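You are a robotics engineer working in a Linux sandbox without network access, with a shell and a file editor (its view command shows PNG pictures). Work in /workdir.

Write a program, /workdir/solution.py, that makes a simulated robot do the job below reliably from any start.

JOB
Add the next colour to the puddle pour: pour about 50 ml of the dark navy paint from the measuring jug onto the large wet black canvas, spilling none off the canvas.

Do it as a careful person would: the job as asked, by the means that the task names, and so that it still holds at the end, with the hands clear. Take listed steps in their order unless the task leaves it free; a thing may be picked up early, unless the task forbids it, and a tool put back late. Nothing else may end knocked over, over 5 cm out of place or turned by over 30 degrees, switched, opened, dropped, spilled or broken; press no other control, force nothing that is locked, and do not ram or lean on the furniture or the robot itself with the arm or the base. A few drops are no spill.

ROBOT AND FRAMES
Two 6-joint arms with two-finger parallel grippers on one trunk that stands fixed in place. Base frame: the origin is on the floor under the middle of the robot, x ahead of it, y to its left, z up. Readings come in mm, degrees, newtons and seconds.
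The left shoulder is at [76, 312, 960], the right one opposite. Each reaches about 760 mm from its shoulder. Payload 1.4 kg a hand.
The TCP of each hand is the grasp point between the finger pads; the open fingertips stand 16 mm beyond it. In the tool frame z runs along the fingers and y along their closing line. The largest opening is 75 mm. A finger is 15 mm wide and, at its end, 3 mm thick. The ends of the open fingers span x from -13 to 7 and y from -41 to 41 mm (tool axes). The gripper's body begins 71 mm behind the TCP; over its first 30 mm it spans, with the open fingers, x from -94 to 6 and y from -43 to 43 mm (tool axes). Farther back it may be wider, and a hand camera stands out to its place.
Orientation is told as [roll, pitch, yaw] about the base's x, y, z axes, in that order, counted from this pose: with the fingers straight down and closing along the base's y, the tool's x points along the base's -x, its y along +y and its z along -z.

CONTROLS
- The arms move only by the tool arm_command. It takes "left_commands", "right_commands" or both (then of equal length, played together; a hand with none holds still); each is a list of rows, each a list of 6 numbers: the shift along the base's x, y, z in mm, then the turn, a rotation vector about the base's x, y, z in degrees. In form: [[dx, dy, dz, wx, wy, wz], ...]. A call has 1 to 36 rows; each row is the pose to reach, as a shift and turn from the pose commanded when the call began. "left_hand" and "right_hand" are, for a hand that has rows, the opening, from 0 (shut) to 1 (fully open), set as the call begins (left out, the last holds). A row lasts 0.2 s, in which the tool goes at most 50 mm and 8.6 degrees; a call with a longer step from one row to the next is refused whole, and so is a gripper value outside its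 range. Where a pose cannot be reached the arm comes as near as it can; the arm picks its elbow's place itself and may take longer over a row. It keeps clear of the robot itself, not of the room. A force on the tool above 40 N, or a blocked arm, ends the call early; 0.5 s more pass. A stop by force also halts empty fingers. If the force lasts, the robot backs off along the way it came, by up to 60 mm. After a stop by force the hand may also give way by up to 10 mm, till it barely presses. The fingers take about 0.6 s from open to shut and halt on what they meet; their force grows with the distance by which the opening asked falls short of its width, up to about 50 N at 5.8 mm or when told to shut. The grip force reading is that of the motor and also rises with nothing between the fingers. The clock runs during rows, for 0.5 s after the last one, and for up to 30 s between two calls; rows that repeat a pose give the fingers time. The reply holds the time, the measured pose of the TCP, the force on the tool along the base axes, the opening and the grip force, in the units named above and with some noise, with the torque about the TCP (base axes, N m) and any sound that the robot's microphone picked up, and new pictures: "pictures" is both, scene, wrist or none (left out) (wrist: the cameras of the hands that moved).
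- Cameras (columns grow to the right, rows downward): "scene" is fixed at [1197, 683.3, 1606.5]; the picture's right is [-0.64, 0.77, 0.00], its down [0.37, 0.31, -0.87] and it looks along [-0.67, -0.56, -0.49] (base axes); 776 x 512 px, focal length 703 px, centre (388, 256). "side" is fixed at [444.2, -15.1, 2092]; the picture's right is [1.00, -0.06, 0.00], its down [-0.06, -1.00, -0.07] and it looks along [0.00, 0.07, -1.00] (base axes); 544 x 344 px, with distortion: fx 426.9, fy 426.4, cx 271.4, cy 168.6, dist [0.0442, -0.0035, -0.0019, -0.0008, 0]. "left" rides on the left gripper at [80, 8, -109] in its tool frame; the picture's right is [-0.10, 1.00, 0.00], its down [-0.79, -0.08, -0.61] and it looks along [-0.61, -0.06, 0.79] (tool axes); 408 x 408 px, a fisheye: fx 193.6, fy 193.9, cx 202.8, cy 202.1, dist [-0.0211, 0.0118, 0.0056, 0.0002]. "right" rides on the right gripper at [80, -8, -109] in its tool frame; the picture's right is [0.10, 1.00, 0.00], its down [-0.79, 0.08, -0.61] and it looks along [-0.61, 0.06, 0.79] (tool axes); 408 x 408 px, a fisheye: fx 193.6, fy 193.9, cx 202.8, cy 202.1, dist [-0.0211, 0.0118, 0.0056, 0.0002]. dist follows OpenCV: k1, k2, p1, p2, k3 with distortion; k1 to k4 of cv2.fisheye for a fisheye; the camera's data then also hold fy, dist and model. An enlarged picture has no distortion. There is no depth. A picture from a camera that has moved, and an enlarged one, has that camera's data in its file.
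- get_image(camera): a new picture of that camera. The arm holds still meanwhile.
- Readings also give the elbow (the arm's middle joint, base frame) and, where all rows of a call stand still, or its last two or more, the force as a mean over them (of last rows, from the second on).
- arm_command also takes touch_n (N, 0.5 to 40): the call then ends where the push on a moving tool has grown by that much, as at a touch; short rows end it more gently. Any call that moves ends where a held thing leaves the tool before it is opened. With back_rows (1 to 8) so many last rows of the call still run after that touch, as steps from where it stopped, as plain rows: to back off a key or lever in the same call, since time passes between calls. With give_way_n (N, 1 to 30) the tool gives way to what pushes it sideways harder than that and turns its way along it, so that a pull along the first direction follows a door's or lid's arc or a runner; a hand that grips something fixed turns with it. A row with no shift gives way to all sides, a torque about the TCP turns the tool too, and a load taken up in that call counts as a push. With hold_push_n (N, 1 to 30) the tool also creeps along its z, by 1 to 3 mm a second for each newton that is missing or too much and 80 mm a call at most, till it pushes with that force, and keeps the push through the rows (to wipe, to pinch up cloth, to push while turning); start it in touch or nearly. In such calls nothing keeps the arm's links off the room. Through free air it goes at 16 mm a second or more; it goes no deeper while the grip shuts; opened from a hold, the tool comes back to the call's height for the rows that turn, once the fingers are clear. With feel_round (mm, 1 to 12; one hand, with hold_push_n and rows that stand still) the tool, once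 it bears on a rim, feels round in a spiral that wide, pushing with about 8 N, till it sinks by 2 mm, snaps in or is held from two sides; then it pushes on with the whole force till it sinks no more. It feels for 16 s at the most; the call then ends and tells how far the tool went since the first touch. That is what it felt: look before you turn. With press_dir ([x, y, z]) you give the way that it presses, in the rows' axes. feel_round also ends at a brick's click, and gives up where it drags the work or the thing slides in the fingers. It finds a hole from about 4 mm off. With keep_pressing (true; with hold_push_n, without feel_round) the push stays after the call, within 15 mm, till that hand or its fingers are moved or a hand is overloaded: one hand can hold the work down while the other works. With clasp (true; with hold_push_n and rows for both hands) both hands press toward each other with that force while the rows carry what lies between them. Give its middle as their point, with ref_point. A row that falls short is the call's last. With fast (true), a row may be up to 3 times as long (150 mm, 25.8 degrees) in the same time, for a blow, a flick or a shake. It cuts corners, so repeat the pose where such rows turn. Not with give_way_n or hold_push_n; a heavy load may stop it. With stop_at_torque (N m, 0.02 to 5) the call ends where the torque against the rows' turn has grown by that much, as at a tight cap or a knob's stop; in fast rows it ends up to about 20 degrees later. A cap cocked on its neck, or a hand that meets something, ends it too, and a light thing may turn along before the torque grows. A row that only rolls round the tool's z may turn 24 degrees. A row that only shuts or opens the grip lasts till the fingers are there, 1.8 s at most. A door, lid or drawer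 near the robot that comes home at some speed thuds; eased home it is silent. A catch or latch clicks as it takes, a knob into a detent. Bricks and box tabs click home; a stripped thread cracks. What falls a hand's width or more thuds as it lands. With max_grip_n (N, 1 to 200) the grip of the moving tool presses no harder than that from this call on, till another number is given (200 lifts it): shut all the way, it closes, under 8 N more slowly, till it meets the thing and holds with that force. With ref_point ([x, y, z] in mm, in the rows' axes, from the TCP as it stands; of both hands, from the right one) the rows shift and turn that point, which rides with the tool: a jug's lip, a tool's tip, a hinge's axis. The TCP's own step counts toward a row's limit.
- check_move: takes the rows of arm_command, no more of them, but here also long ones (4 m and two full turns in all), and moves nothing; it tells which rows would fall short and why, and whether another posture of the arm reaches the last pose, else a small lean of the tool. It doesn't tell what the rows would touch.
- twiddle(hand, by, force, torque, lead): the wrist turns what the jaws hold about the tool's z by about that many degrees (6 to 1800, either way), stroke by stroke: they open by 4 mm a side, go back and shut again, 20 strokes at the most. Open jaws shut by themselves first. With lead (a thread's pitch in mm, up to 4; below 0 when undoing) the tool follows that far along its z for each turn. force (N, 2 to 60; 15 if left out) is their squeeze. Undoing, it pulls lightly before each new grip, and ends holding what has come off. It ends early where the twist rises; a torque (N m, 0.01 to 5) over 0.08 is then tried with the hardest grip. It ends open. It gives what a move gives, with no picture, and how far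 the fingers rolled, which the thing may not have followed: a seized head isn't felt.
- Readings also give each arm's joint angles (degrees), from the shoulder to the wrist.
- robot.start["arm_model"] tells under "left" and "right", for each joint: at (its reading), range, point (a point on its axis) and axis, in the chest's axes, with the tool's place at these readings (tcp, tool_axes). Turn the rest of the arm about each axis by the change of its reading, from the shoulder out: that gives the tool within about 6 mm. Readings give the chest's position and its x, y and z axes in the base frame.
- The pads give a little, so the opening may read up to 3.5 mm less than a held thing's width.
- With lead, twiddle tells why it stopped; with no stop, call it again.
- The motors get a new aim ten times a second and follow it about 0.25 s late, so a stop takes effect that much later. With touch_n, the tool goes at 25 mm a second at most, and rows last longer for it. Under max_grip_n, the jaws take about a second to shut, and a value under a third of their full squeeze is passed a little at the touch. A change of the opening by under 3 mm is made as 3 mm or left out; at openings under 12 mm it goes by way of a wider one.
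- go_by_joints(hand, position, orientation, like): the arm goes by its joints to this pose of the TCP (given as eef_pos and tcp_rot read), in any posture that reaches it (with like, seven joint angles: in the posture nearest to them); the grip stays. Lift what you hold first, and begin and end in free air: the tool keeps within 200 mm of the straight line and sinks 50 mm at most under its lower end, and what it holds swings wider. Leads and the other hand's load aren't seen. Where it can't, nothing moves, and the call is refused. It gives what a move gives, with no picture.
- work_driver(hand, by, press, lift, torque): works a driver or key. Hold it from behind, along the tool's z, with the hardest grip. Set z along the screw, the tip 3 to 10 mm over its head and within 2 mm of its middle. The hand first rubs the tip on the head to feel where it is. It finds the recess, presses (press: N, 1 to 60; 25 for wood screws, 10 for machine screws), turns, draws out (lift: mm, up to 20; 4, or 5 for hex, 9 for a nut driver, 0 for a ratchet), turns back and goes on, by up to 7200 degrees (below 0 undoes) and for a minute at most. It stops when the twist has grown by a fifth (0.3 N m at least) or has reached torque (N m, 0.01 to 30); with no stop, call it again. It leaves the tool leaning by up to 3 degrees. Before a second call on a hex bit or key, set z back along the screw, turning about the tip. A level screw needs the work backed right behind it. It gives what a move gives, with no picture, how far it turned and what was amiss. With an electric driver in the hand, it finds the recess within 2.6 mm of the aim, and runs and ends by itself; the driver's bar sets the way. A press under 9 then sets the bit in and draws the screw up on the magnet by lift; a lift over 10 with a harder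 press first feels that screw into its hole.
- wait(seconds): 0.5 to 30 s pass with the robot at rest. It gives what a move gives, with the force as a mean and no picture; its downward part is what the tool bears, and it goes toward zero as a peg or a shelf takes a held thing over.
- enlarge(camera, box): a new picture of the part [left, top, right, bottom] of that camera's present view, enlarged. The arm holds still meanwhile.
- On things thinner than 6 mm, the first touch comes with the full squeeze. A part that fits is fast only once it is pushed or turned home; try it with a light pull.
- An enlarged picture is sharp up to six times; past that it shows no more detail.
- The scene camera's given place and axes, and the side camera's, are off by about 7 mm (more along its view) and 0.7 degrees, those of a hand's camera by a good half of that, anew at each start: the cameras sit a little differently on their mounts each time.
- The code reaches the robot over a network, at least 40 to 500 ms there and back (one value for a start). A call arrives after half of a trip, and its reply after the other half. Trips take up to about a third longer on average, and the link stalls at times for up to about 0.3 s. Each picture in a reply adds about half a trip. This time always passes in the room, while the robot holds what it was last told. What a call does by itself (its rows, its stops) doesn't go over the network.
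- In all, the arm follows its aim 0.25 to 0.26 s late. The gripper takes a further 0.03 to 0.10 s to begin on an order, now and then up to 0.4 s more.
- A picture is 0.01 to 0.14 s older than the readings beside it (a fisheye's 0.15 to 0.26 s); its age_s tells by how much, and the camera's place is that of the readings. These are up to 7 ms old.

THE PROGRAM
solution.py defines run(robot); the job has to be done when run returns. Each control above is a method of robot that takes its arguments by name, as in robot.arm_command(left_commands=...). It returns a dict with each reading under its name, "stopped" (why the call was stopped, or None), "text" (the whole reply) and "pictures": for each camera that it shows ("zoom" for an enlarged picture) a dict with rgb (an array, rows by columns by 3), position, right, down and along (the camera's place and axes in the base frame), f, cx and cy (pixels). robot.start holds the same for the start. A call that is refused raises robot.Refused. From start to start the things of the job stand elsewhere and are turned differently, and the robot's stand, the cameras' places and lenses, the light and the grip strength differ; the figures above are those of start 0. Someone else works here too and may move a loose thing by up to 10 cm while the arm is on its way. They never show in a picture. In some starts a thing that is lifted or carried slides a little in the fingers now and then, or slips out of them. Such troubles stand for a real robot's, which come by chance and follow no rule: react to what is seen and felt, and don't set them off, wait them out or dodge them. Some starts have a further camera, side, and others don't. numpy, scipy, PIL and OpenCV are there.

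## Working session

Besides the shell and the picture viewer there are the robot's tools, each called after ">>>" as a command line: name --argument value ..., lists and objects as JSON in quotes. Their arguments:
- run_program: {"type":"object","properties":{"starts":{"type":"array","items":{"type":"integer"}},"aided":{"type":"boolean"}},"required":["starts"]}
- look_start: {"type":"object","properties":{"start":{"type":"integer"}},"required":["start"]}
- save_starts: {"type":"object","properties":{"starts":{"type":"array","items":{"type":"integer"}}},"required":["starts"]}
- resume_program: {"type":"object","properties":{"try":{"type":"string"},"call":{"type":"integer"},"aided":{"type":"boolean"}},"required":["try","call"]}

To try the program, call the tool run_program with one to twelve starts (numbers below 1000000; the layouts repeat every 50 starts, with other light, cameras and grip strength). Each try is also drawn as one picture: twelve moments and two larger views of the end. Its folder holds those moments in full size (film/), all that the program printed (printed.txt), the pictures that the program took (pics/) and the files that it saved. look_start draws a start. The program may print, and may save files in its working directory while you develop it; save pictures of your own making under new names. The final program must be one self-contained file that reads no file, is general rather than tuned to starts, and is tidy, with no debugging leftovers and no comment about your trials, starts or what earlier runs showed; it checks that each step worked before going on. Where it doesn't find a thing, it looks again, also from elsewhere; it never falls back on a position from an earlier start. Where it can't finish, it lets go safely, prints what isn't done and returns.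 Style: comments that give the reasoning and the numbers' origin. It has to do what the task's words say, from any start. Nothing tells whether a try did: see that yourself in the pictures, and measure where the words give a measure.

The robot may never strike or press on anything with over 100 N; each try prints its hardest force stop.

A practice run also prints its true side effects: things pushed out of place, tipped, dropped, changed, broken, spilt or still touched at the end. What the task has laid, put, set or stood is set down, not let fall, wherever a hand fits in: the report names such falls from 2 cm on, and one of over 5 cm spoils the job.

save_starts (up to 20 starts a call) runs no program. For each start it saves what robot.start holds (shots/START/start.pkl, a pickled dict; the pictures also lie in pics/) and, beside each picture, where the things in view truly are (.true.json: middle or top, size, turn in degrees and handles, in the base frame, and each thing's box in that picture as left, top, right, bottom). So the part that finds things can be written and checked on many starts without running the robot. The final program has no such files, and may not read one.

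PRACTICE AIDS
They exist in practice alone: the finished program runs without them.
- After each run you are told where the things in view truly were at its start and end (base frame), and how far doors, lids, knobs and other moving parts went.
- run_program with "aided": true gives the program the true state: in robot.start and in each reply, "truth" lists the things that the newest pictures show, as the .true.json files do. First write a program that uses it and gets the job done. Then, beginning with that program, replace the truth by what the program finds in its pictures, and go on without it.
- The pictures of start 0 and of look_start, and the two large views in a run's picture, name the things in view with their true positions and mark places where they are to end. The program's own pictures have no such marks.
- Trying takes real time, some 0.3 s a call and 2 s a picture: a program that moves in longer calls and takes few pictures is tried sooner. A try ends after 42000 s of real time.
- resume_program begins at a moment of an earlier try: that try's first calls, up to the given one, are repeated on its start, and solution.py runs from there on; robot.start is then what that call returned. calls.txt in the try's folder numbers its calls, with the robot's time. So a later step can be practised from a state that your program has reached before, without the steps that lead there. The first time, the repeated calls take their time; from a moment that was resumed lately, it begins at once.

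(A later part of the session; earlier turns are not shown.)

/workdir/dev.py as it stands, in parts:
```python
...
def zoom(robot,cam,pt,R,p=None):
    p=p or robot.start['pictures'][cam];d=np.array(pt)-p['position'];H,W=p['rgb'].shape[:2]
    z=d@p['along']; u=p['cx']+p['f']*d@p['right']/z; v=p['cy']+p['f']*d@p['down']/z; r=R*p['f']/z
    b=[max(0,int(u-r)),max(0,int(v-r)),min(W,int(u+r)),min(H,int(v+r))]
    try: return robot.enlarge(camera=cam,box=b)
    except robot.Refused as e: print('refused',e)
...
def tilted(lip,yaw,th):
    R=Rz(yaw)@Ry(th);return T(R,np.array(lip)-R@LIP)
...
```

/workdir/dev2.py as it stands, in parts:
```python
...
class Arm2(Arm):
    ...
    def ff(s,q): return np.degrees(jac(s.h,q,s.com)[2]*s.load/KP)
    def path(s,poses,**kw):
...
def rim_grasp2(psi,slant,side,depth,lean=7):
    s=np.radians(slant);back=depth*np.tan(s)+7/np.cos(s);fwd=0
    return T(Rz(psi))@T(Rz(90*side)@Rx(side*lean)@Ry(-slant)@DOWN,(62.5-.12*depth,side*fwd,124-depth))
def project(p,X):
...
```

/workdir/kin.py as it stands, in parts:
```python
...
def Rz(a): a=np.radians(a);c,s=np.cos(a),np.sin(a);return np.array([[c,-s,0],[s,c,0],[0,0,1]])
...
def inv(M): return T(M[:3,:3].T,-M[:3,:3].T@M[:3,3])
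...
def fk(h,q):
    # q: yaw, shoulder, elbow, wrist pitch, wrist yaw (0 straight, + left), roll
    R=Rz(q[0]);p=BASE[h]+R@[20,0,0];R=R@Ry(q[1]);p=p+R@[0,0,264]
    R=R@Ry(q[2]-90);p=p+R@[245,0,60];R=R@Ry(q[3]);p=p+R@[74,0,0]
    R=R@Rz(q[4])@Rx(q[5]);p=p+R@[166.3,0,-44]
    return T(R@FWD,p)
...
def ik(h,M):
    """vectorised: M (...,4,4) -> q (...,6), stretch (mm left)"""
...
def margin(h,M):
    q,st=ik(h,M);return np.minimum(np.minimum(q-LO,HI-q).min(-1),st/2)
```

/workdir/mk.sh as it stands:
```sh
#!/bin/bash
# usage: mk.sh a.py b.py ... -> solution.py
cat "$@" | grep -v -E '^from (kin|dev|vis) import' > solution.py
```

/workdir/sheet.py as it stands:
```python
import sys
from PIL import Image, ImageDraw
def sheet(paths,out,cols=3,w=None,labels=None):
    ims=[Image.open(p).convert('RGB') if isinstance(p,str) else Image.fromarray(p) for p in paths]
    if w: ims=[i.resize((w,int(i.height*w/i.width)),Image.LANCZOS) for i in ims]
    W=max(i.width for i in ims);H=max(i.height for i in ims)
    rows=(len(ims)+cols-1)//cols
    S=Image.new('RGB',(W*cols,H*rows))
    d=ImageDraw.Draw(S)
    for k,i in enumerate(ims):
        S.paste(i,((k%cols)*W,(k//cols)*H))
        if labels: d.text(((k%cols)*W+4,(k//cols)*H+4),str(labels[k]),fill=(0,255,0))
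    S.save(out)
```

View /workdir/v/a.png

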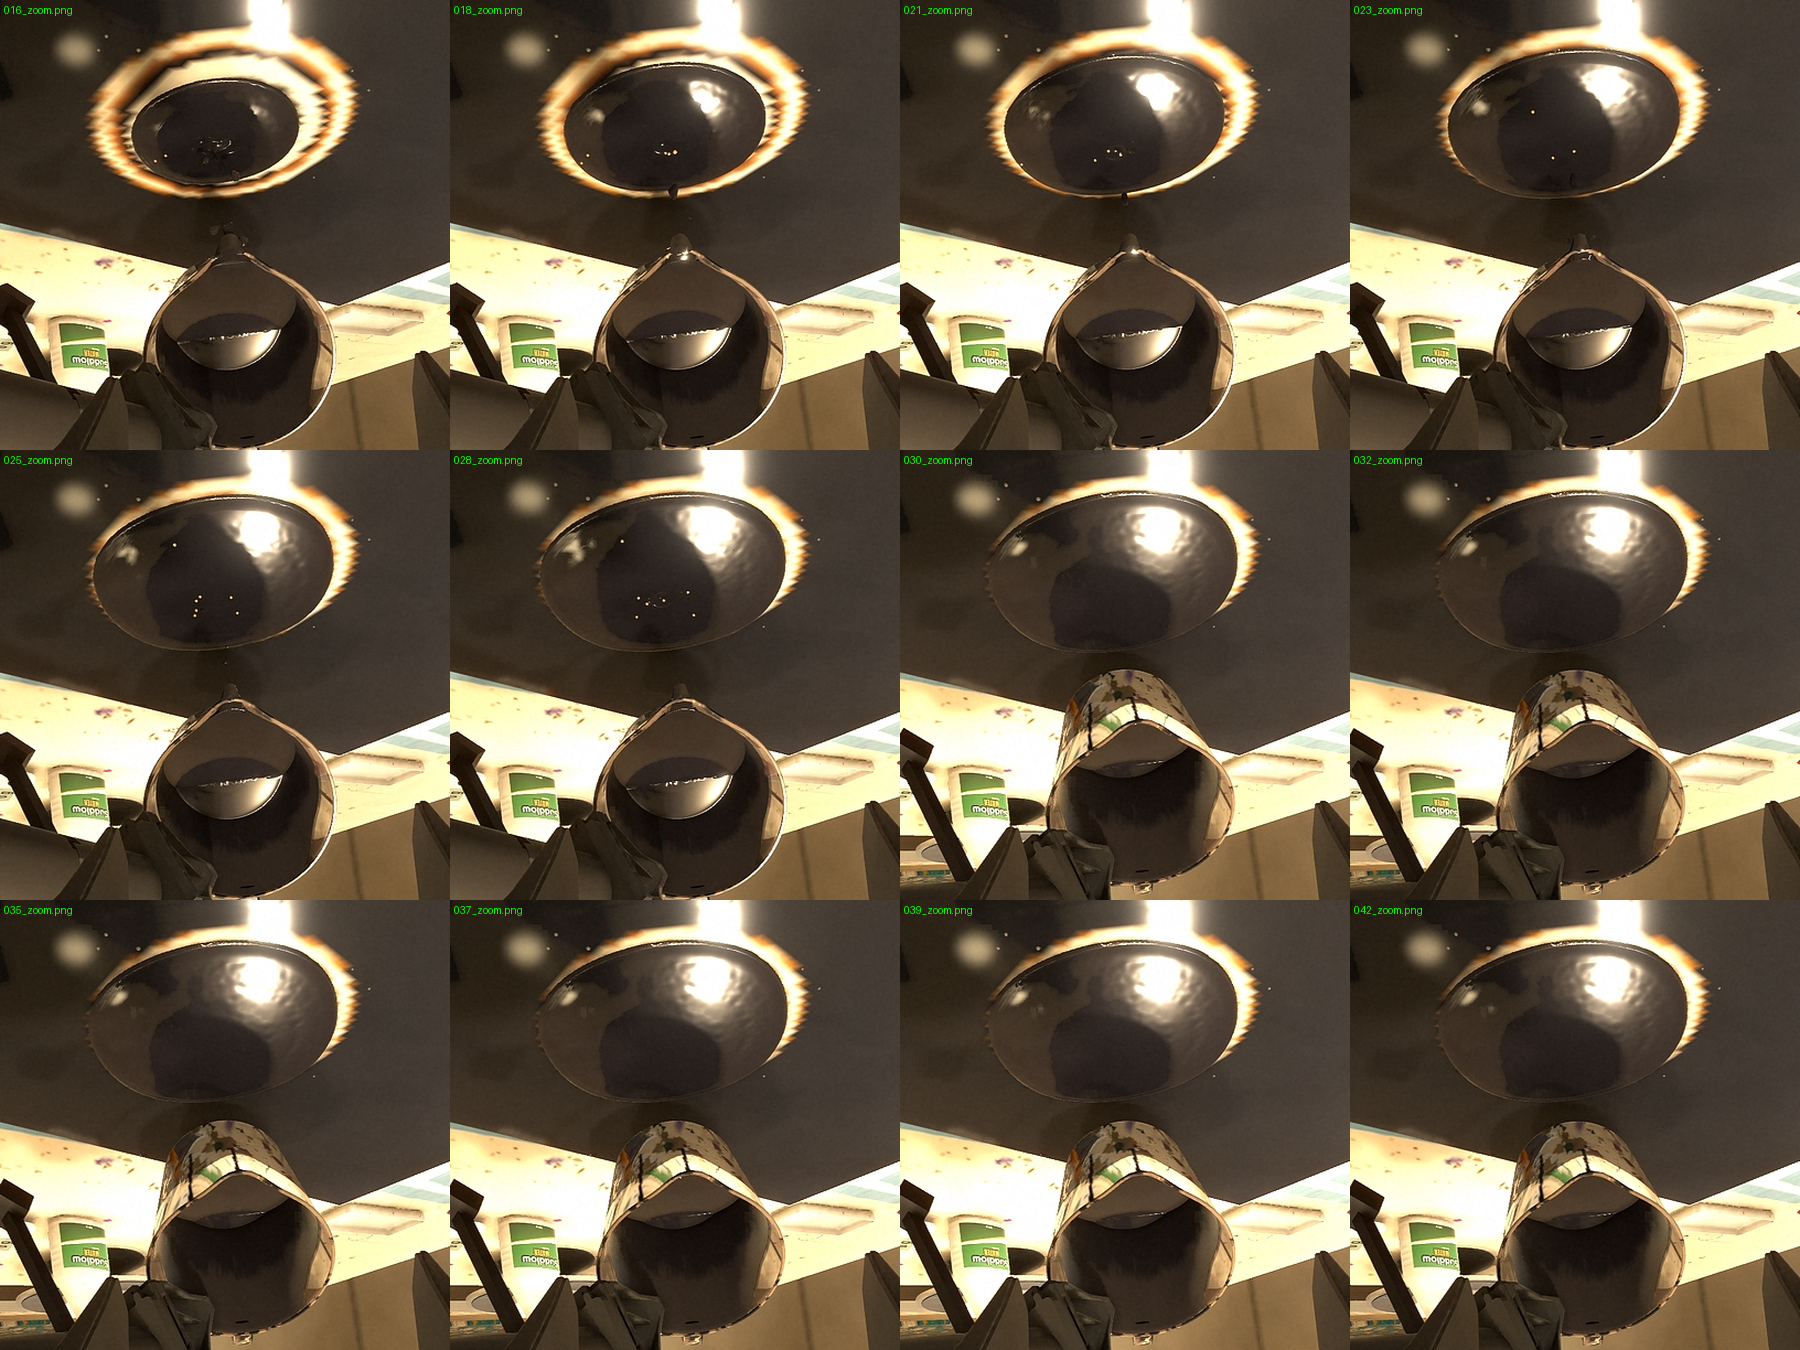

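View /workdir/v/b.png

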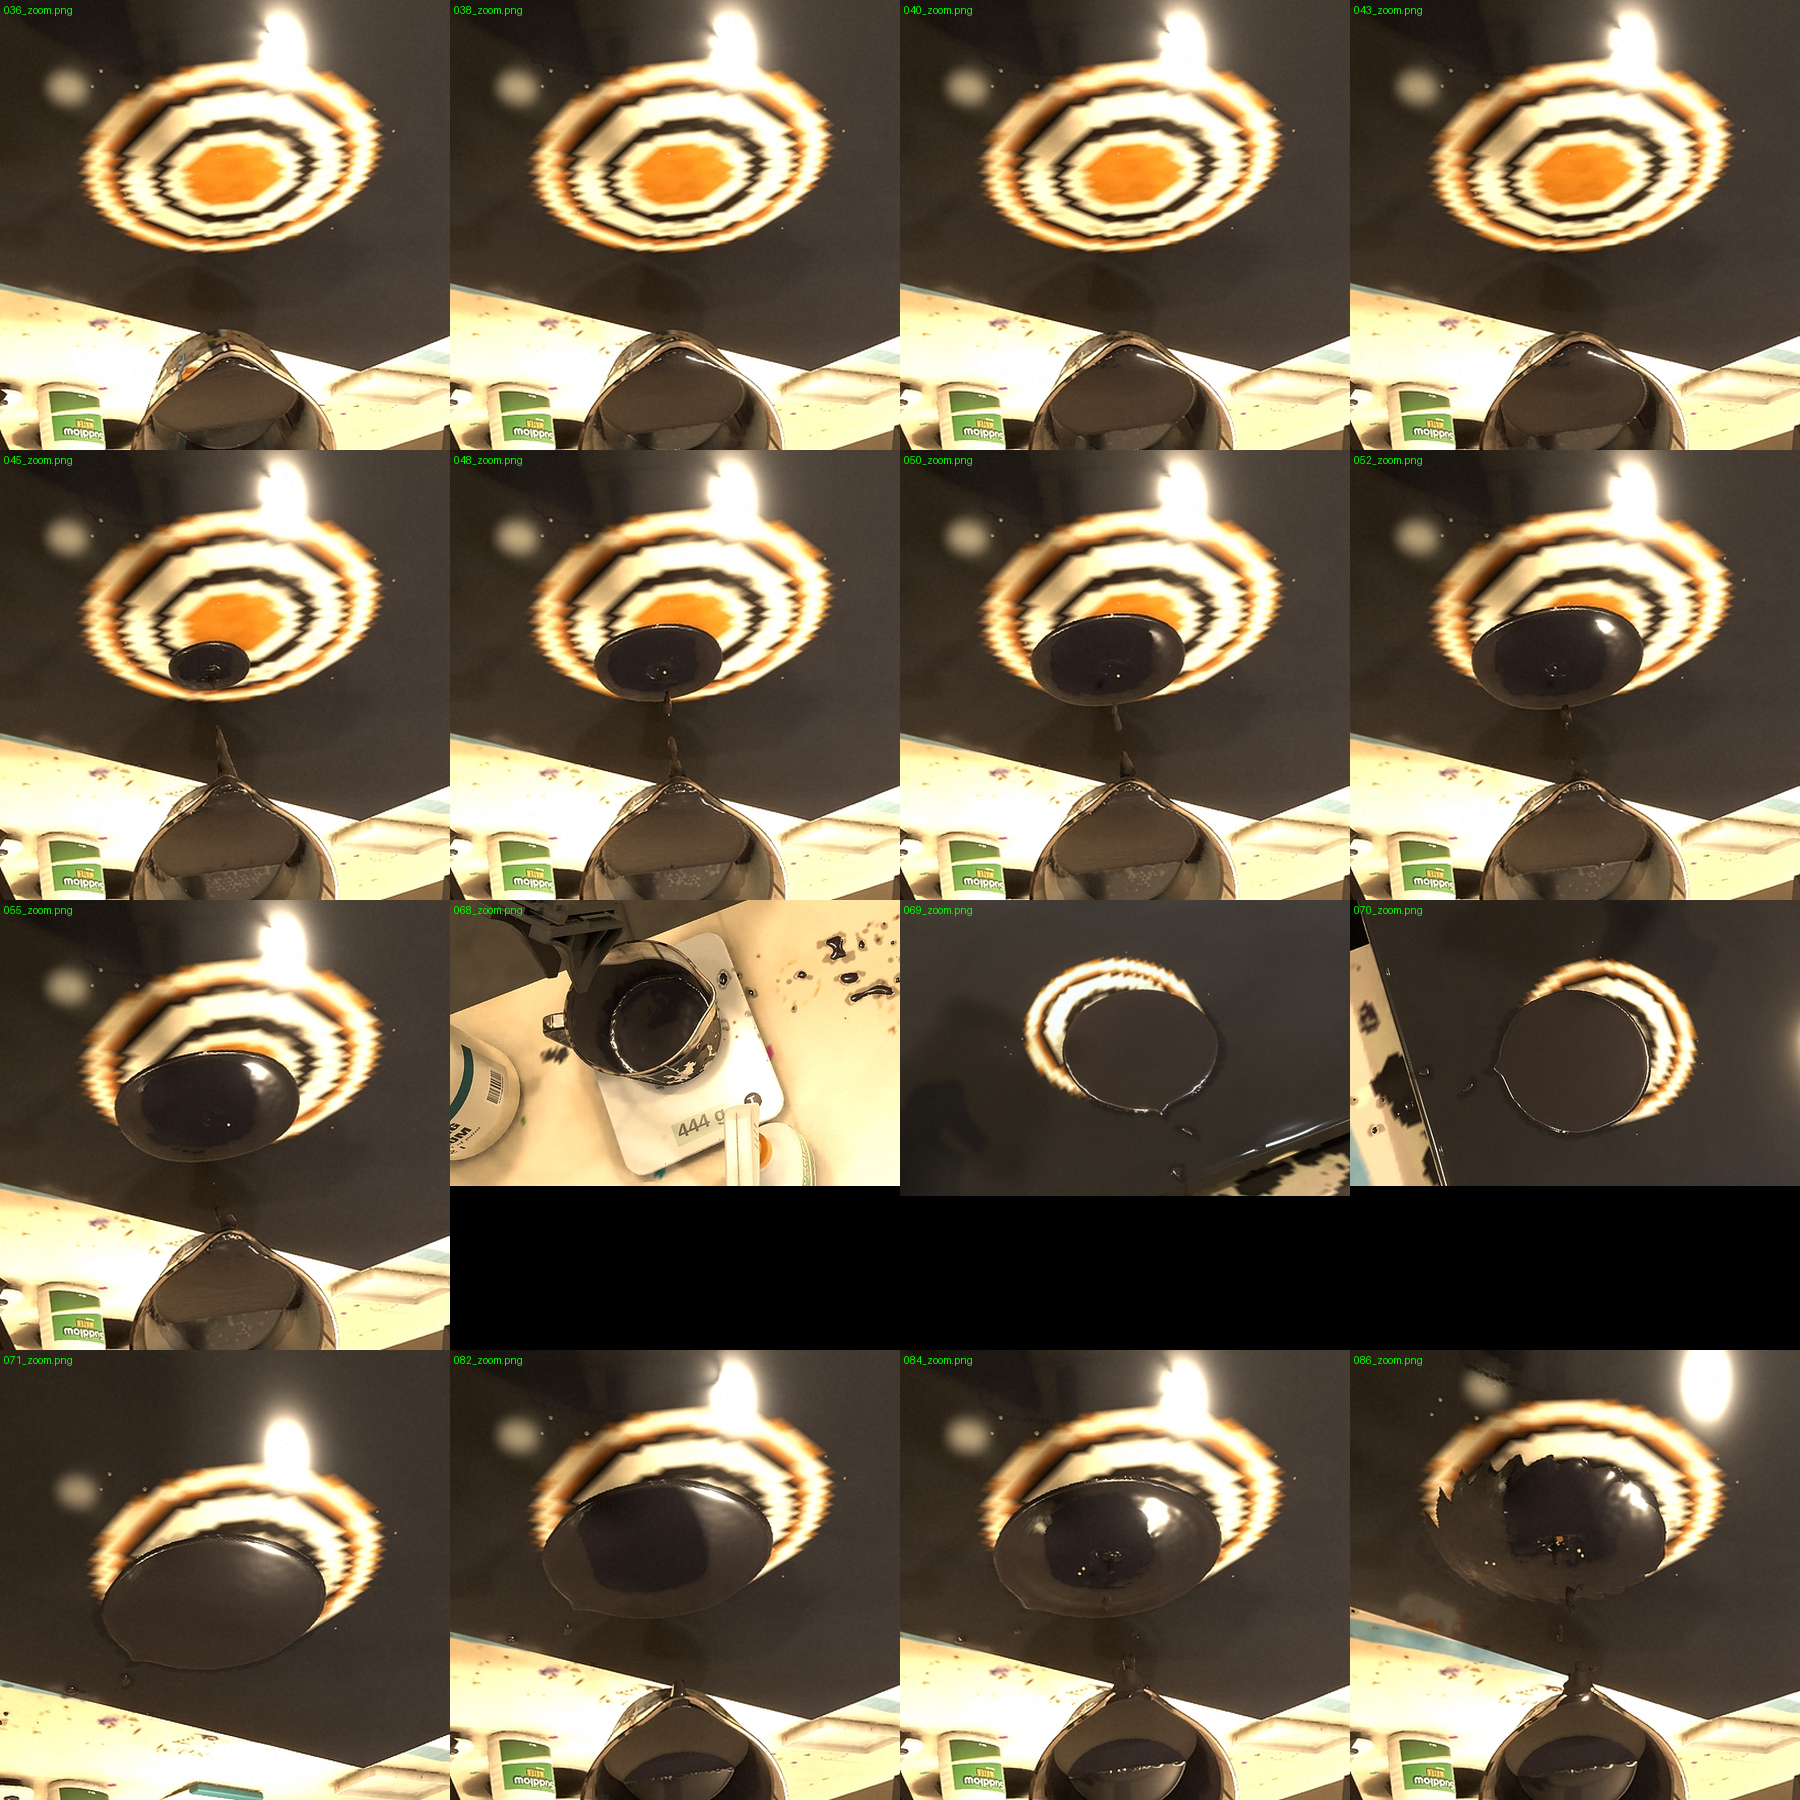

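```bash
cd /workdir && python -c "
from sheet import sheet
import glob
f=sorted(glob.glob('runs/014_start2/pics/*zoom.png'))
print(f)
f=[f[i] for i in (0,3,5,7,9,11)]
sheet(f,'v/a.png',3,640,[x[-12:] for x in f])
"; cat runs/014_start2/calls.txt | tail -30; cat runs/012_start2/printed.txt | cut -c1-260 | sed -n 18,34p; cat runs/013_start2/printed.txt | cut -c1-260
```

```text
['runs/014_start2/pics/060_zoom.png', 'runs/014_start2/pics/061_zoom.png', 'runs/014_start2/pics/062_zoom.png', 'runs/014_start2/pics/064_zoom.png', 'runs/014_start2/pics/066_zoom.png', 'runs/014_start2/pics/069_zoom.png', 'runs/014_start2/pics/071_zoom.png', 'runs/014_start2/pics/074_zoom.png', 'runs/014_start2/pics/077_zoom.png', 'runs/014_start2/pics/080_zoom.png', 'runs/014_start2/pics/083_zoom.png', 'runs/014_start2/pics/086_zoom.png']
37 68.9 s enlarge
38 70.6 s arm_command
39 70.8 s enlarge
40 72.5 s arm_command
41 72.6 s enlarge
42 74.4 s arm_command
43 74.5 s enlarge
44 79.3 s arm_command
45 79.5 s get_image
46 79.7 s enlarge
47 80.0 s enlarge
48 80.2 s enlarge
49 81.9 s wait
50 82.1 s enlarge
51 83.8 s wait
52 83.9 s enlarge
53 86.7 s wait
54 86.8 s enlarge
55 90.5 s wait
56 90.7 s enlarge
57 94.4 s wait
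58 94.5 s enlarge
59 100.2 s wait
60 100.4 s enlarge
61 106.1 s wait
62 106.2 s enlarge
63 117.0 s wait
64 117.1 s enlarge
65 137.8 s wait
66 138.0 s enlarge
t 45.1 p [ 492.2 -335.4 1087.4] e [ 1.01 -1.03 -5.6 ] qe [-0.08  0.32  0.8  -0.86 -0.15  0.05] w 5.9 ([518.0, -289.0, 1031.0], 113.0, 3, [964.0, 1098.0], [546.0, -359.0, 1041.0])
t 50.2 p [ 607.7  -79.  1099.3] e [ 0.11 -0.22  6.3 ] qe [-0.05 -0.38 -0.3  -0.19  0.17 -0.31] w 5.9 ([631.0, -32.0, 1042.0], 119.0, 5, [972.0, 1112.0], [666.0, -99.0, 1055.0])
t 59.0 p [ 593.7  -56.  1138.7] e [ 0.41 -2.    9.79] qe [-0.27 -0.77 -0.71  1.05  0.61  0.09] w 5.7 ([643.0, -46.0, 1071.0], 119.0, 50, [965.0, 1177.0], [662.0, -83.0, 1135.0])
t 61.2 p [ 590.9  -53.4 1136.7] e [-0.22 -3.15  8.81] qe [-0.32 -1.09 -0.11  1.01  0.62  0.19] w 5.7 ([642.0, -46.0, 1070.0], 119.0, 53, [964.0, 1175.0], [660.0, -80.0, 1136.0])
t 63.1 p [ 590.1  -51.5 1137. ] e [-0.27 -2.55  9.54] qe [-0.25 -1.03 -0.3   1.05  0.57  0.07] w 5.7 ([641.0, -44.0, 1070.0], 119.0, 54, [965.0, 1176.0], [659.0, -77.0, 1137.0])
t 65.0 p [ 589.5  -49.3 1136.7] e [-0.11 -1.67  9.71] qe [-0.19 -0.87 -0.48  0.88  0.53 -0.01] w 5.7 ([642.0, -43.0, 1070.0], 119.0, 55, [965.0, 1176.0], [658.0, -75.0, 1138.0])
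t 66.8 p [ 588.7  -47.8 1137. ] e [-0.13 -1.51 10.52] qe [-0.14 -0.74 -0.72  0.68  0.34 -0.19] w 5.7 ([642.0, -42.0, 1071.0], 119.0, 56, [965.0, 1176.0], [658.0, -73.0, 1139.0])
t 68.7 p [ 588.7  -47.7 1136.7] e [-0.13 -1.41 10.22] qe [-0.15 -0.78 -0.65  0.79  0.4  -0.08] w 5.7 ([642.0, -42.0, 1070.0], 119.0, 56, [965.0, 1176.0], [658.0, -73.0, 1138.0])
t 70.6 p [ 588.7  -47.6 1136.6] e [-0.13 -1.31 10.12] qe [-0.14 -0.76 -0.66  0.78  0.4  -0.08] w 5.7 ([642.0, -42.0, 1070.0], 119.0, 56, [965.0, 1176.0], [658.0, -73.0, 1138.0])
t 72.5 p [ 588.8  -47.5 1136.3] e [-0.03 -1.21  9.82] qe [-0.12 -0.64 -0.76  0.71  0.28 -0.15] w 5.7 ([641.0, -42.0, 1070.0], 119.0, 56, [965.0, 1175.0], [658.0, -73.0, 1138.0])
t 74.4 p [ 588.8  -47.4 1136.1] e [-0.03 -1.11  9.62] qe [-0.11 -0.62 -0.76  0.68  0.28 -0.15] w 5.7 ([641.0, -42.0, 1070.0], 119.0, 56, [964.0, 1175.0], [657.0, -73.0, 1138.0])
t 79.3 p [ 605.7  -77.9 1104.1] e [-1.89  0.88 11.1 ] qe [ 0.2  -1.3   0.68 -1.03 -0.1  -0.17] w 5.7 ([628.0, -28.0, 1049.0], 119.0, 6, [978.0, 1120.0], [663.0, -94.0, 1061.0])
t 84.4 p [ 494.8 -333.5 1095.2] e [3.61 0.87 2.2 ] qe [ 0.08  0.58 -0.75 -0.17  0.08  0.2 ] w 5.7 ([521.0, -284.0, 1039.0], 113.0, 5, [971.0, 1108.0], [550.0, -354.0, 1050.0])
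t 88.3 p [ 455.4 -540.2 1070.4] e [-1.76  2.64  2.4 ] qe [ 0.11 -0.88  0.63 -0.18  0.32 -0.33] w 5.7 ([504.0, -508.0, 1014.0], 83.0, 4, [946.0, 1082.0], [495.0, -583.0, 1024.0])
t 90.5 p [ 459.  -543.7 1040.9] e [ 1.84 -0.86 14.9 ] qe [-0.08 -0.98 -0.93 -0.07  0.34 -0.35] w 5.7 ([509.0, -512.0, 985.0], 83.0, 6, [915.0, 1055.0], [500.0, -587.0, 996.0])
t 91.8 p [ 459.3 -543.2 1039.8] e [ 2.14 -0.36 13.8 ] qe [ 0.03 -0.93 -0.74 -0.29  0.24 -0.34] w 5.7 ([510.0, -512.0, 985.0], 83.0, 6, [915.0, 1056.0], [500.0, -587.0, 997.0])
t 93.0 p [ 458.8 -543.5 1038.6] e [ 1.64 -0.66 12.6 ] qe [-0.02 -0.84 -0.73 -0.15  0.2  -0.35] w 5.7 ([510.0, -512.0, 985.0], 83.0, 6, [915.0, 1056.0], [500.0, -587.0, 997.0])
t 3.8 p [ 451.9  223.8 1151.5] e [-3.59  2.59 -0.53] qe [ 0.21 -0.42  0.3   0.68  0.36  0.1 ] w 75.0 ([513.0, -289.0, 962.0], 115.0, 0, [900.0, 1024.0], [545.0, -358.0, 972.0])
t 5.5 p [ 294.  -558.2  970.6] e [-0.1  1.4 -5.1] qe [ 0.13  0.4   0.67 -0.37  0.03  0.13] w 75.0 ([513.0, -289.0, 962.0], 115.0, 0, [900.0, 1024.0], [545.0, -358.0, 972.0])
t 8.8 p [ 399.7 -401.4 1149.2] e [-0.3 -1.4 -0.8] qe [-0.02  0.55 -0.73  0.82 -0.38 -0.27] w 75.0 ([513.0, -289.0, 962.0], 115.0, 0, [900.0, 1024.0], [545.0, -358.0, 972.0])
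t 12.2 p [ 488.9 -335.2 1113. ] e [-2.29 -0.83  5.  ] qe [-0.25 -0.47 -0.59  0.85  0.41 -0.26] w 34.0 ([513.0, -289.0, 962.0], 115.0, 0, [900.0, 1024.0], [545.0, -358.0, 972.0])
t 14.9 p [ 491.6 -334.4 1013.6] e [ 0.41 -0.03  5.6 ] qe [-0.07 -0.36 -0.77  0.83  0.23 -0.21] w 34.0 ([513.0, -289.0, 962.0], 115.0, 0, [900.0, 1024.0], [545.0, -358.0, 972.0])
t 16.7 p [ 492.5 -334.9 1013.8] e [ 1.31 -0.53  5.8 ] qe [-0.13 -0.41 -0.22 -0.36  0.34 -0.64] w 9.0 ([511.0, -285.0, 964.0], 120.0, 3, [898.0, 1030.0], [549.0, -351.0, 973.0])
t 19.8 p [ 492.3 -334.4 1084.3] e [ 1.11 -0.03 -8.7 ] qe [ 0.06  0.71  0.65 -0.42 -0.1  -0.24] w 8.2 ([511.0, -287.0, 1030.0], 118.0, 1, [966.0, 1095.0], [546.0, -354.0, 1041.0])
t 25.1 p [ 611.5  -62.9 1091.8] e [-1.09 -1.12  3.8 ] qe [-0.12 -0.8   0.72 -0.37  0.37 -0.15] w 7.6 ([631.0, -17.0, 1038.0], 122.0, 4, [968.0, 1108.0], [670.0, -81.0, 1051.0])
t 32.9 p [ 594.4  -31.6 1129.4] e [ 0.57 -2.31  7.92] qe [-0.25 -0.71 -0.57  1.26  0.34 -0.09] w 7.3 ([643.0, -25.0, 1064.0], 125.0, 56, [962.0, 1166.0], [662.0, -53.0, 1132.0])
snap 34.6 ['chest position: [0.1, 0.1, 959.9]', 'chest axes: [[1.0, 0.0, -0.0001], [0.0, 1.0, 0.0], [0.0001, 0.0, 1.0]]']
snap 36.5 ['chest position: [0.1, 0.1, 959.9]', 'chest axes: [[1.0, 0.0, -0.0001], [0.0, 1.0, 0.0], [0.0001, 0.0, 1.0]]']
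snap 38.4 ['chest position: [0.1, 0.1, 959.9]', 'chest axes: [[1.0, 0.0, -0.0001], [0.0, 1.0, 0.0], [0.0001, 0.0, 1.0]]']
snap 40.2 ['chest position: [0.1, 0.1, 959.9]', 'chest axes: [[1.0, 0.0, -0.0001], [0.0, 1.0, 0.0], [0.0001, 0.0, 1.0]]']
snap 42.1 ['chest position: [0.1, 0.1, 959.9]', 'chest axes: [[1.0, 0.0, -0.0001], [0.0, 1.0, 0.0], [0.0001, 0.0, 1.0]]']
snap 44.0 ['chest position: [0.1, 0.1, 959.9]', 'chest axes: [[1.0, 0.0, -0.0001], [0.0, 1.0, 0.0], [0.0001, 0.0, 1.0]]']
t 46.1 p [ 607.2  -47.9 1114.8] e [ 1.09  2.65 -8.97] qe [ 0.25  0.9   0.74 -1.8  -0.54 -0.65] w 7.3 ([643.0, -24.0, 1047.0], 123.0, 38, [946.0, 1148.0], [672.0, -70.0, 1101.0])
snap 47.9 ['chest position: [0.1, 0.1, 959.9]', 'chest axes: [[1.0, 0.0, -0.0001], [0.0, 1.0, 0.0], [0.0001, 0.0, 1.0]]']
snap 49.8 ['chest position: [0.1, 0.1, 959.9]', 'chest axes: [[1.0, 0.0, -0.0001], [0.0, 1.0, 0.0], [0.0001, 0.0, 1.0]]']
snap 51.7 ['chest position: [0.1, 0.1, 959.9]', 'chest axes: [[1.0, 0.0, -0.0001], [0.0, 1.0, 0.0], [0.0001, 0.0, 1.0]]']
snap 53.5 ['chest position: [0.1, 0.1, 959.9]', 'chest axes: [[1.0, 0.0, -0.0001], [0.0, 1.0, 0.0], [0.0001, 0.0, 1.0]]']
snap 55.4 ['chest position: [0.1, 0.1, 959.9]', 'chest axes: [[1.0, 0.0, -0.0001], [0.0, 1.0, 0.0], [0.0001, 0.0, 1.0]]']
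t 58.7 p [ 610.8  -60.9 1098.2] e [-1.79  0.88 10.2 ] qe [ 0.28 -1.55  1.51 -1.72 -0.38 -0.43] w 7.1 ([631.0, -12.0, 1045.0], 121.0, 6, [972.0, 1118.0], [668.0, -77.0, 1060.0])
snap 60.5 ['chest position: [0.1, 0.1, 959.9]', 'chest axes: [[1.0, 0.0, -0.0001], [0.0, 1.0, 0.0], [0.0001, 0.0, 1.0]]']
snap 62.4 ['chest position: [0.1, 0.1, 959.9]', 'chest axes: [[1.0, 0.0, -0.0001], [0.0, 1.0, 0.0], [0.0001, 0.0, 1.0]]']
snap 64.2 ['chest position: [0.1, 0.1, 959.9]', 'chest axes: [[1.0, 0.0, -0.0001], [0.0, 1.0, 0.0], [0.0001, 0.0, 1.0]]']
snap 70.1 ['chest position: [0.1, 0.1, 959.9]', 'chest axes: [[1.0, 0.0, -0.0001], [0.0, 1.0, 0.0], [0.0001, 0.0, 1.0]]']
snap 76.0 ['chest position: [0.1, 0.1, 959.9]', 'chest axes: [[1.0, 0.0, -0.0001], [0.0, 1.0, 0.0], [0.0001, 0.0, 1.0]]']
t 81.5 p [ 494.  -333.3 1095. ] e [2.81 1.07 2.  ] qe [ 0.29  0.41 -0.52 -0.25 -0.43  0.24] w 6.9 ([519.0, -284.0, 1043.0], 114.0, 5, [973.0, 1112.0], [549.0, -353.0, 1054.0])
t 85.3 p [ 456.4 -540.4 1071.1] e [-0.76  2.44  3.1 ] qe [ 0.28 -0.62  0.19  0.06 -0.11 -0.15] w 6.9 ([504.0, -507.0, 1018.0], 85.0, 5, [948.0, 1087.0], [496.0, -582.0, 1029.0])
t 87.6 p [ 459.2 -542.4 1038.4] e [ 2.04  0.44 12.4 ] qe [ 0.2  -0.82 -0.8   0.03 -0.06 -0.17] w 6.9 ([508.0, -510.0, 986.0], 85.0, 6, [914.0, 1057.0], [500.0, -585.0, 998.0])
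t 88.7 p [ 458.7 -542.4 1037.3] e [ 1.54  0.44 11.3 ] qe [ 0.21 -0.8  -0.66  0.02 -0.17 -0.2 ] w 6.9 ([508.0, -510.0, 986.0], 85.0, 6, [914.0, 1057.0], [499.0, -585.0, 998.0])
t 90.0 p [ 457.9 -543.6 1036. ] e [ 0.74 -0.76 10.  ] qe [-0.03 -0.74 -0.51 -0.1   0.05 -0.35] w 6.7 ([508.0, -511.0, 986.0], 84.0, 7, [914.0, 1057.0], [499.0, -586.0, 997.0])
t 91.8 p [ 458.4 -543.6 1035.5] e [ 1.24 -0.76  9.5 ] qe [ 0.01 -0.72 -0.24 -0.62 -0.   -0.29] w 33.8 ([505.0, -513.0, 980.0], 77.0, 0, [918.0, 1042.0], [488.0, -587.0, 990.0])
t 93.3 p [ 457.4 -542.9 1069.9] e [ 0.24 -0.06 -6.1 ] qe [ 0.03  0.36  0.64 -0.48 -0.   -0.26] w 33.8 ([505.0, -513.0, 980.0], 77.0, 0, [918.0, 1042.0], [488.0, -587.0, 990.0])
```

View /workdir/v/a.png

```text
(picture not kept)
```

```bash
cd /workdir && python -c "
from sheet import sheet
import glob,numpy as np
from PIL import Image
f=sorted(glob.glob('runs/014_start2/pics/*zoom.png'))
print(Image.open(f[0]).size)
ims=[]
for x in f[:8]:
    a=np.array(Image.open(x).convert('RGB'));H,W=a.shape[:2]
    a=a[int(.0*H):int(.75*H),int(.15*W):int(.75*W)]
    ims.append((255*(a/255)**.6).astype('uint8'))
sheet(ims,'v/a.png',4,480,[x[-12:] for x in f])
"
```

```text
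(408, 408)
```

View /workdir/v/a.png

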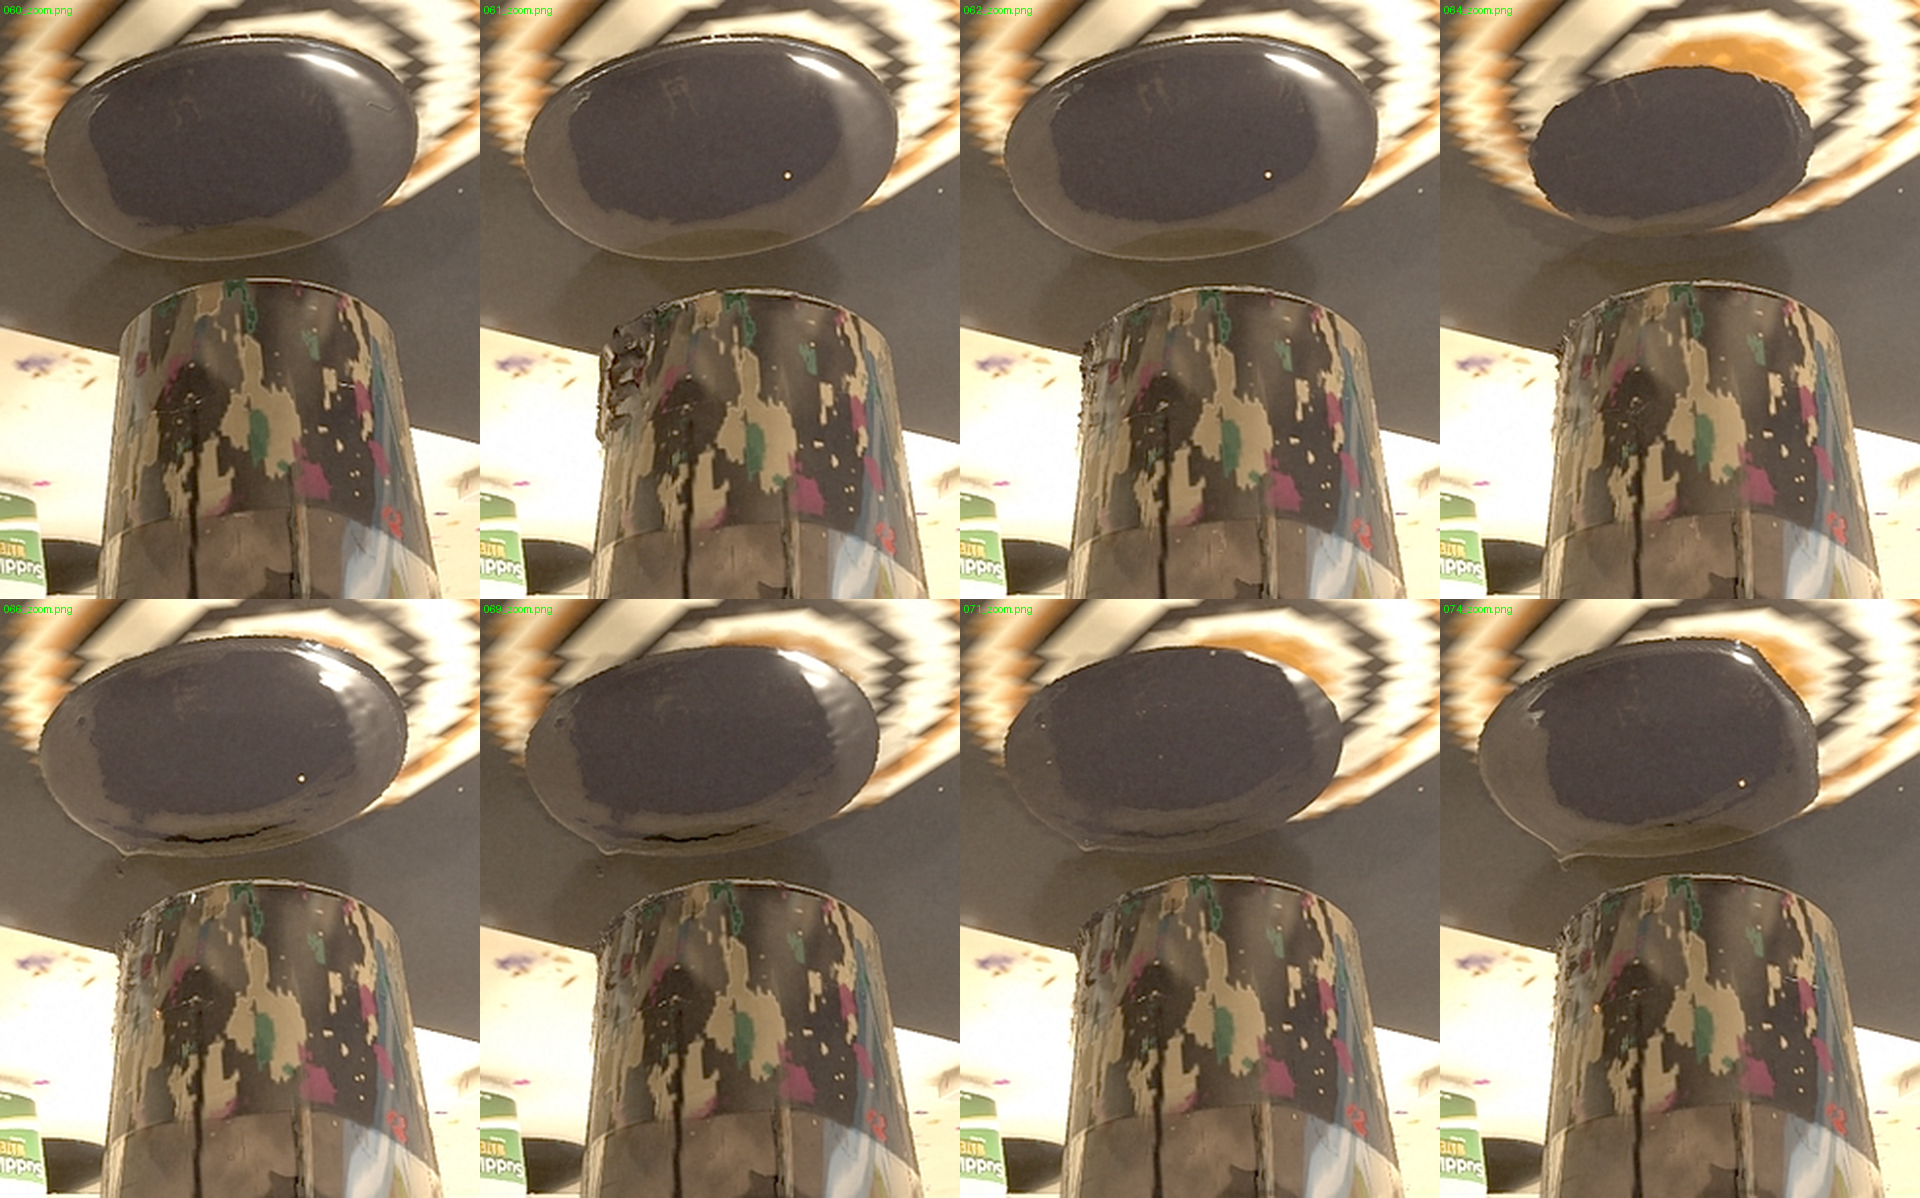

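```bash
cd /workdir
cat > e8.py <<'E'
MODE=0
def run(robot):
    A=Arm2(robot,'right')
    pud=np.array([656,116,950.])+Rz(173)@[60,52,0]
    G=rim_grasp2(140,63,1,depth=16,lean=4);pt=pud+[-10,-25,0]
    A.com=(inv(G)@[0,0,40,1])[:3];A.load=5
    def pp(yaw,th): return tilted(pt+[0,0,max(60,124*np.cos(np.radians(th))-26*np.sin(np.radians(th))+35)],yaw,th)@G
    yaw=max(range(-180,180,5),key=lambda y:margin('right',[pp(y,t) for t in range(0,80,10)]).min())
    A.aim=pp(yaw,54);q=ik('right',A.aim)[0];A.cmd=fk('right',np.clip(q+A.ff(q),[-140,-87,17,-87,-87,-117],HI-1))
    def ease(a,b,n): s=np.arange(1,n+1)/n;return a+(b-a)*s*s*(3-2*s)
    A.path([pp(yaw,t) for t in ease(54,0,35)])
    r=robot.get_image(camera='left');p=r['pictures']['left']
    pt=np.array([590,35,1040.]);u,v=project(p,pt);k=115/np.linalg.norm(pt-p['position'])*p['f']
    b=[int(u-k),max(0,int(v-k)),int(u+k),int(v+k)]
    for dt in (0,0,0,1,1,2,3,3):
        if dt: robot.wait(seconds=dt)
        r=robot.enlarge(camera='left',box=b)
    print(list(r),r['text'])
E
./mk.sh kin.py dev.py dev2.py e8.py
```

```text
(no output)
```

>>> resume_program --try "012_start2" --call 42 --aided true

```text
start 2: the program ran to its end; ended at 97 s after 15 calls; force stops 0; side effects: none; picture: runs/015_start2/film.png
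truly, at the start (base frame, mm): measuring jug middle [513.0, -289.0, 962.0], turned 115.0 degrees; large wet canvas middle [656.0, 116.0, 925.0], turned 173.0 degrees; kitchen scale middle [525.0, -500.0, 909.0], turned 92.0 degrees; pouring medium jug middle [485.0, -725.0, 1007.0], turned 90.0 degrees; kitchen scale tare button middle [609.0, -442.0, 919.0], slid to -0.0 (shut 0.0, open 2.0); white paint cup middle [542.0, 546.0, 948.0], turned 90.0 degrees; pouring medium pump middle [508.0, -725.0, 1145.0], slid to -0.0 (shut 0.0, open 22.0); water spray bottle middle [700.0, -435.0, 1012.0], turned 165.0 degrees; magenta paint cup middle [659.0, 566.0, 947.0], turned 90.0 degrees
truly, at the end (base frame, mm): measuring jug middle [630.0, -28.0, 1048.0], turned 118.0 degrees; large wet canvas middle [656.0, 116.0, 925.0], turned 173.0 degrees; water spray bottle middle [700.0, -435.0, 1012.0], turned 165.0 degrees; water spray bottle trigger middle [730.0, -443.0, 1080.0], turned to -0.0 degrees (shut 0.0, open 20.0); white paint cup middle [542.0, 546.0, 948.0], turned 90.0 degrees; kitchen scale tare button middle [609.0, -442.0, 919.0], slid to -0.0 (shut 0.0, open 2.0)
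truly, parts that move: kitchen scale tare button slides from 0 (shut) to 2 (open) mm: -0 at the start, -0 to -0 on the way, -0 at the end; pouring medium pump slides from 0 (shut) to 22 (open) mm: -0 at the start, -0 to -0 on the way, -0 at the end; water spray bottle trigger turns from 0 (shut) to 20 (open) degrees: -0 at the start, -0 to -0 on the way, -0 at the end; spinner plate turns from 0 (shut) to 360 (open) degrees: -0 at the start, -0 to -0 on the way, -0 at the end
t 82.0 p [ 605.8  -77.7 1103.5] e [-1.79  1.08 10.5 ] qe [ 0.38 -1.04  0.42 -0.93 -0.73 -0.29] w 5.7 ([629.0, -28.0, 1048.0], 118.0, 6, [976.0, 1119.0], [664.0, -95.0, 1061.0])
['stopped', 'text', '3.06 times; it has an f, cx and cy of its own', 'truth', 'pictures'] 3.06 times; it has an f, cx and cy of its own
```

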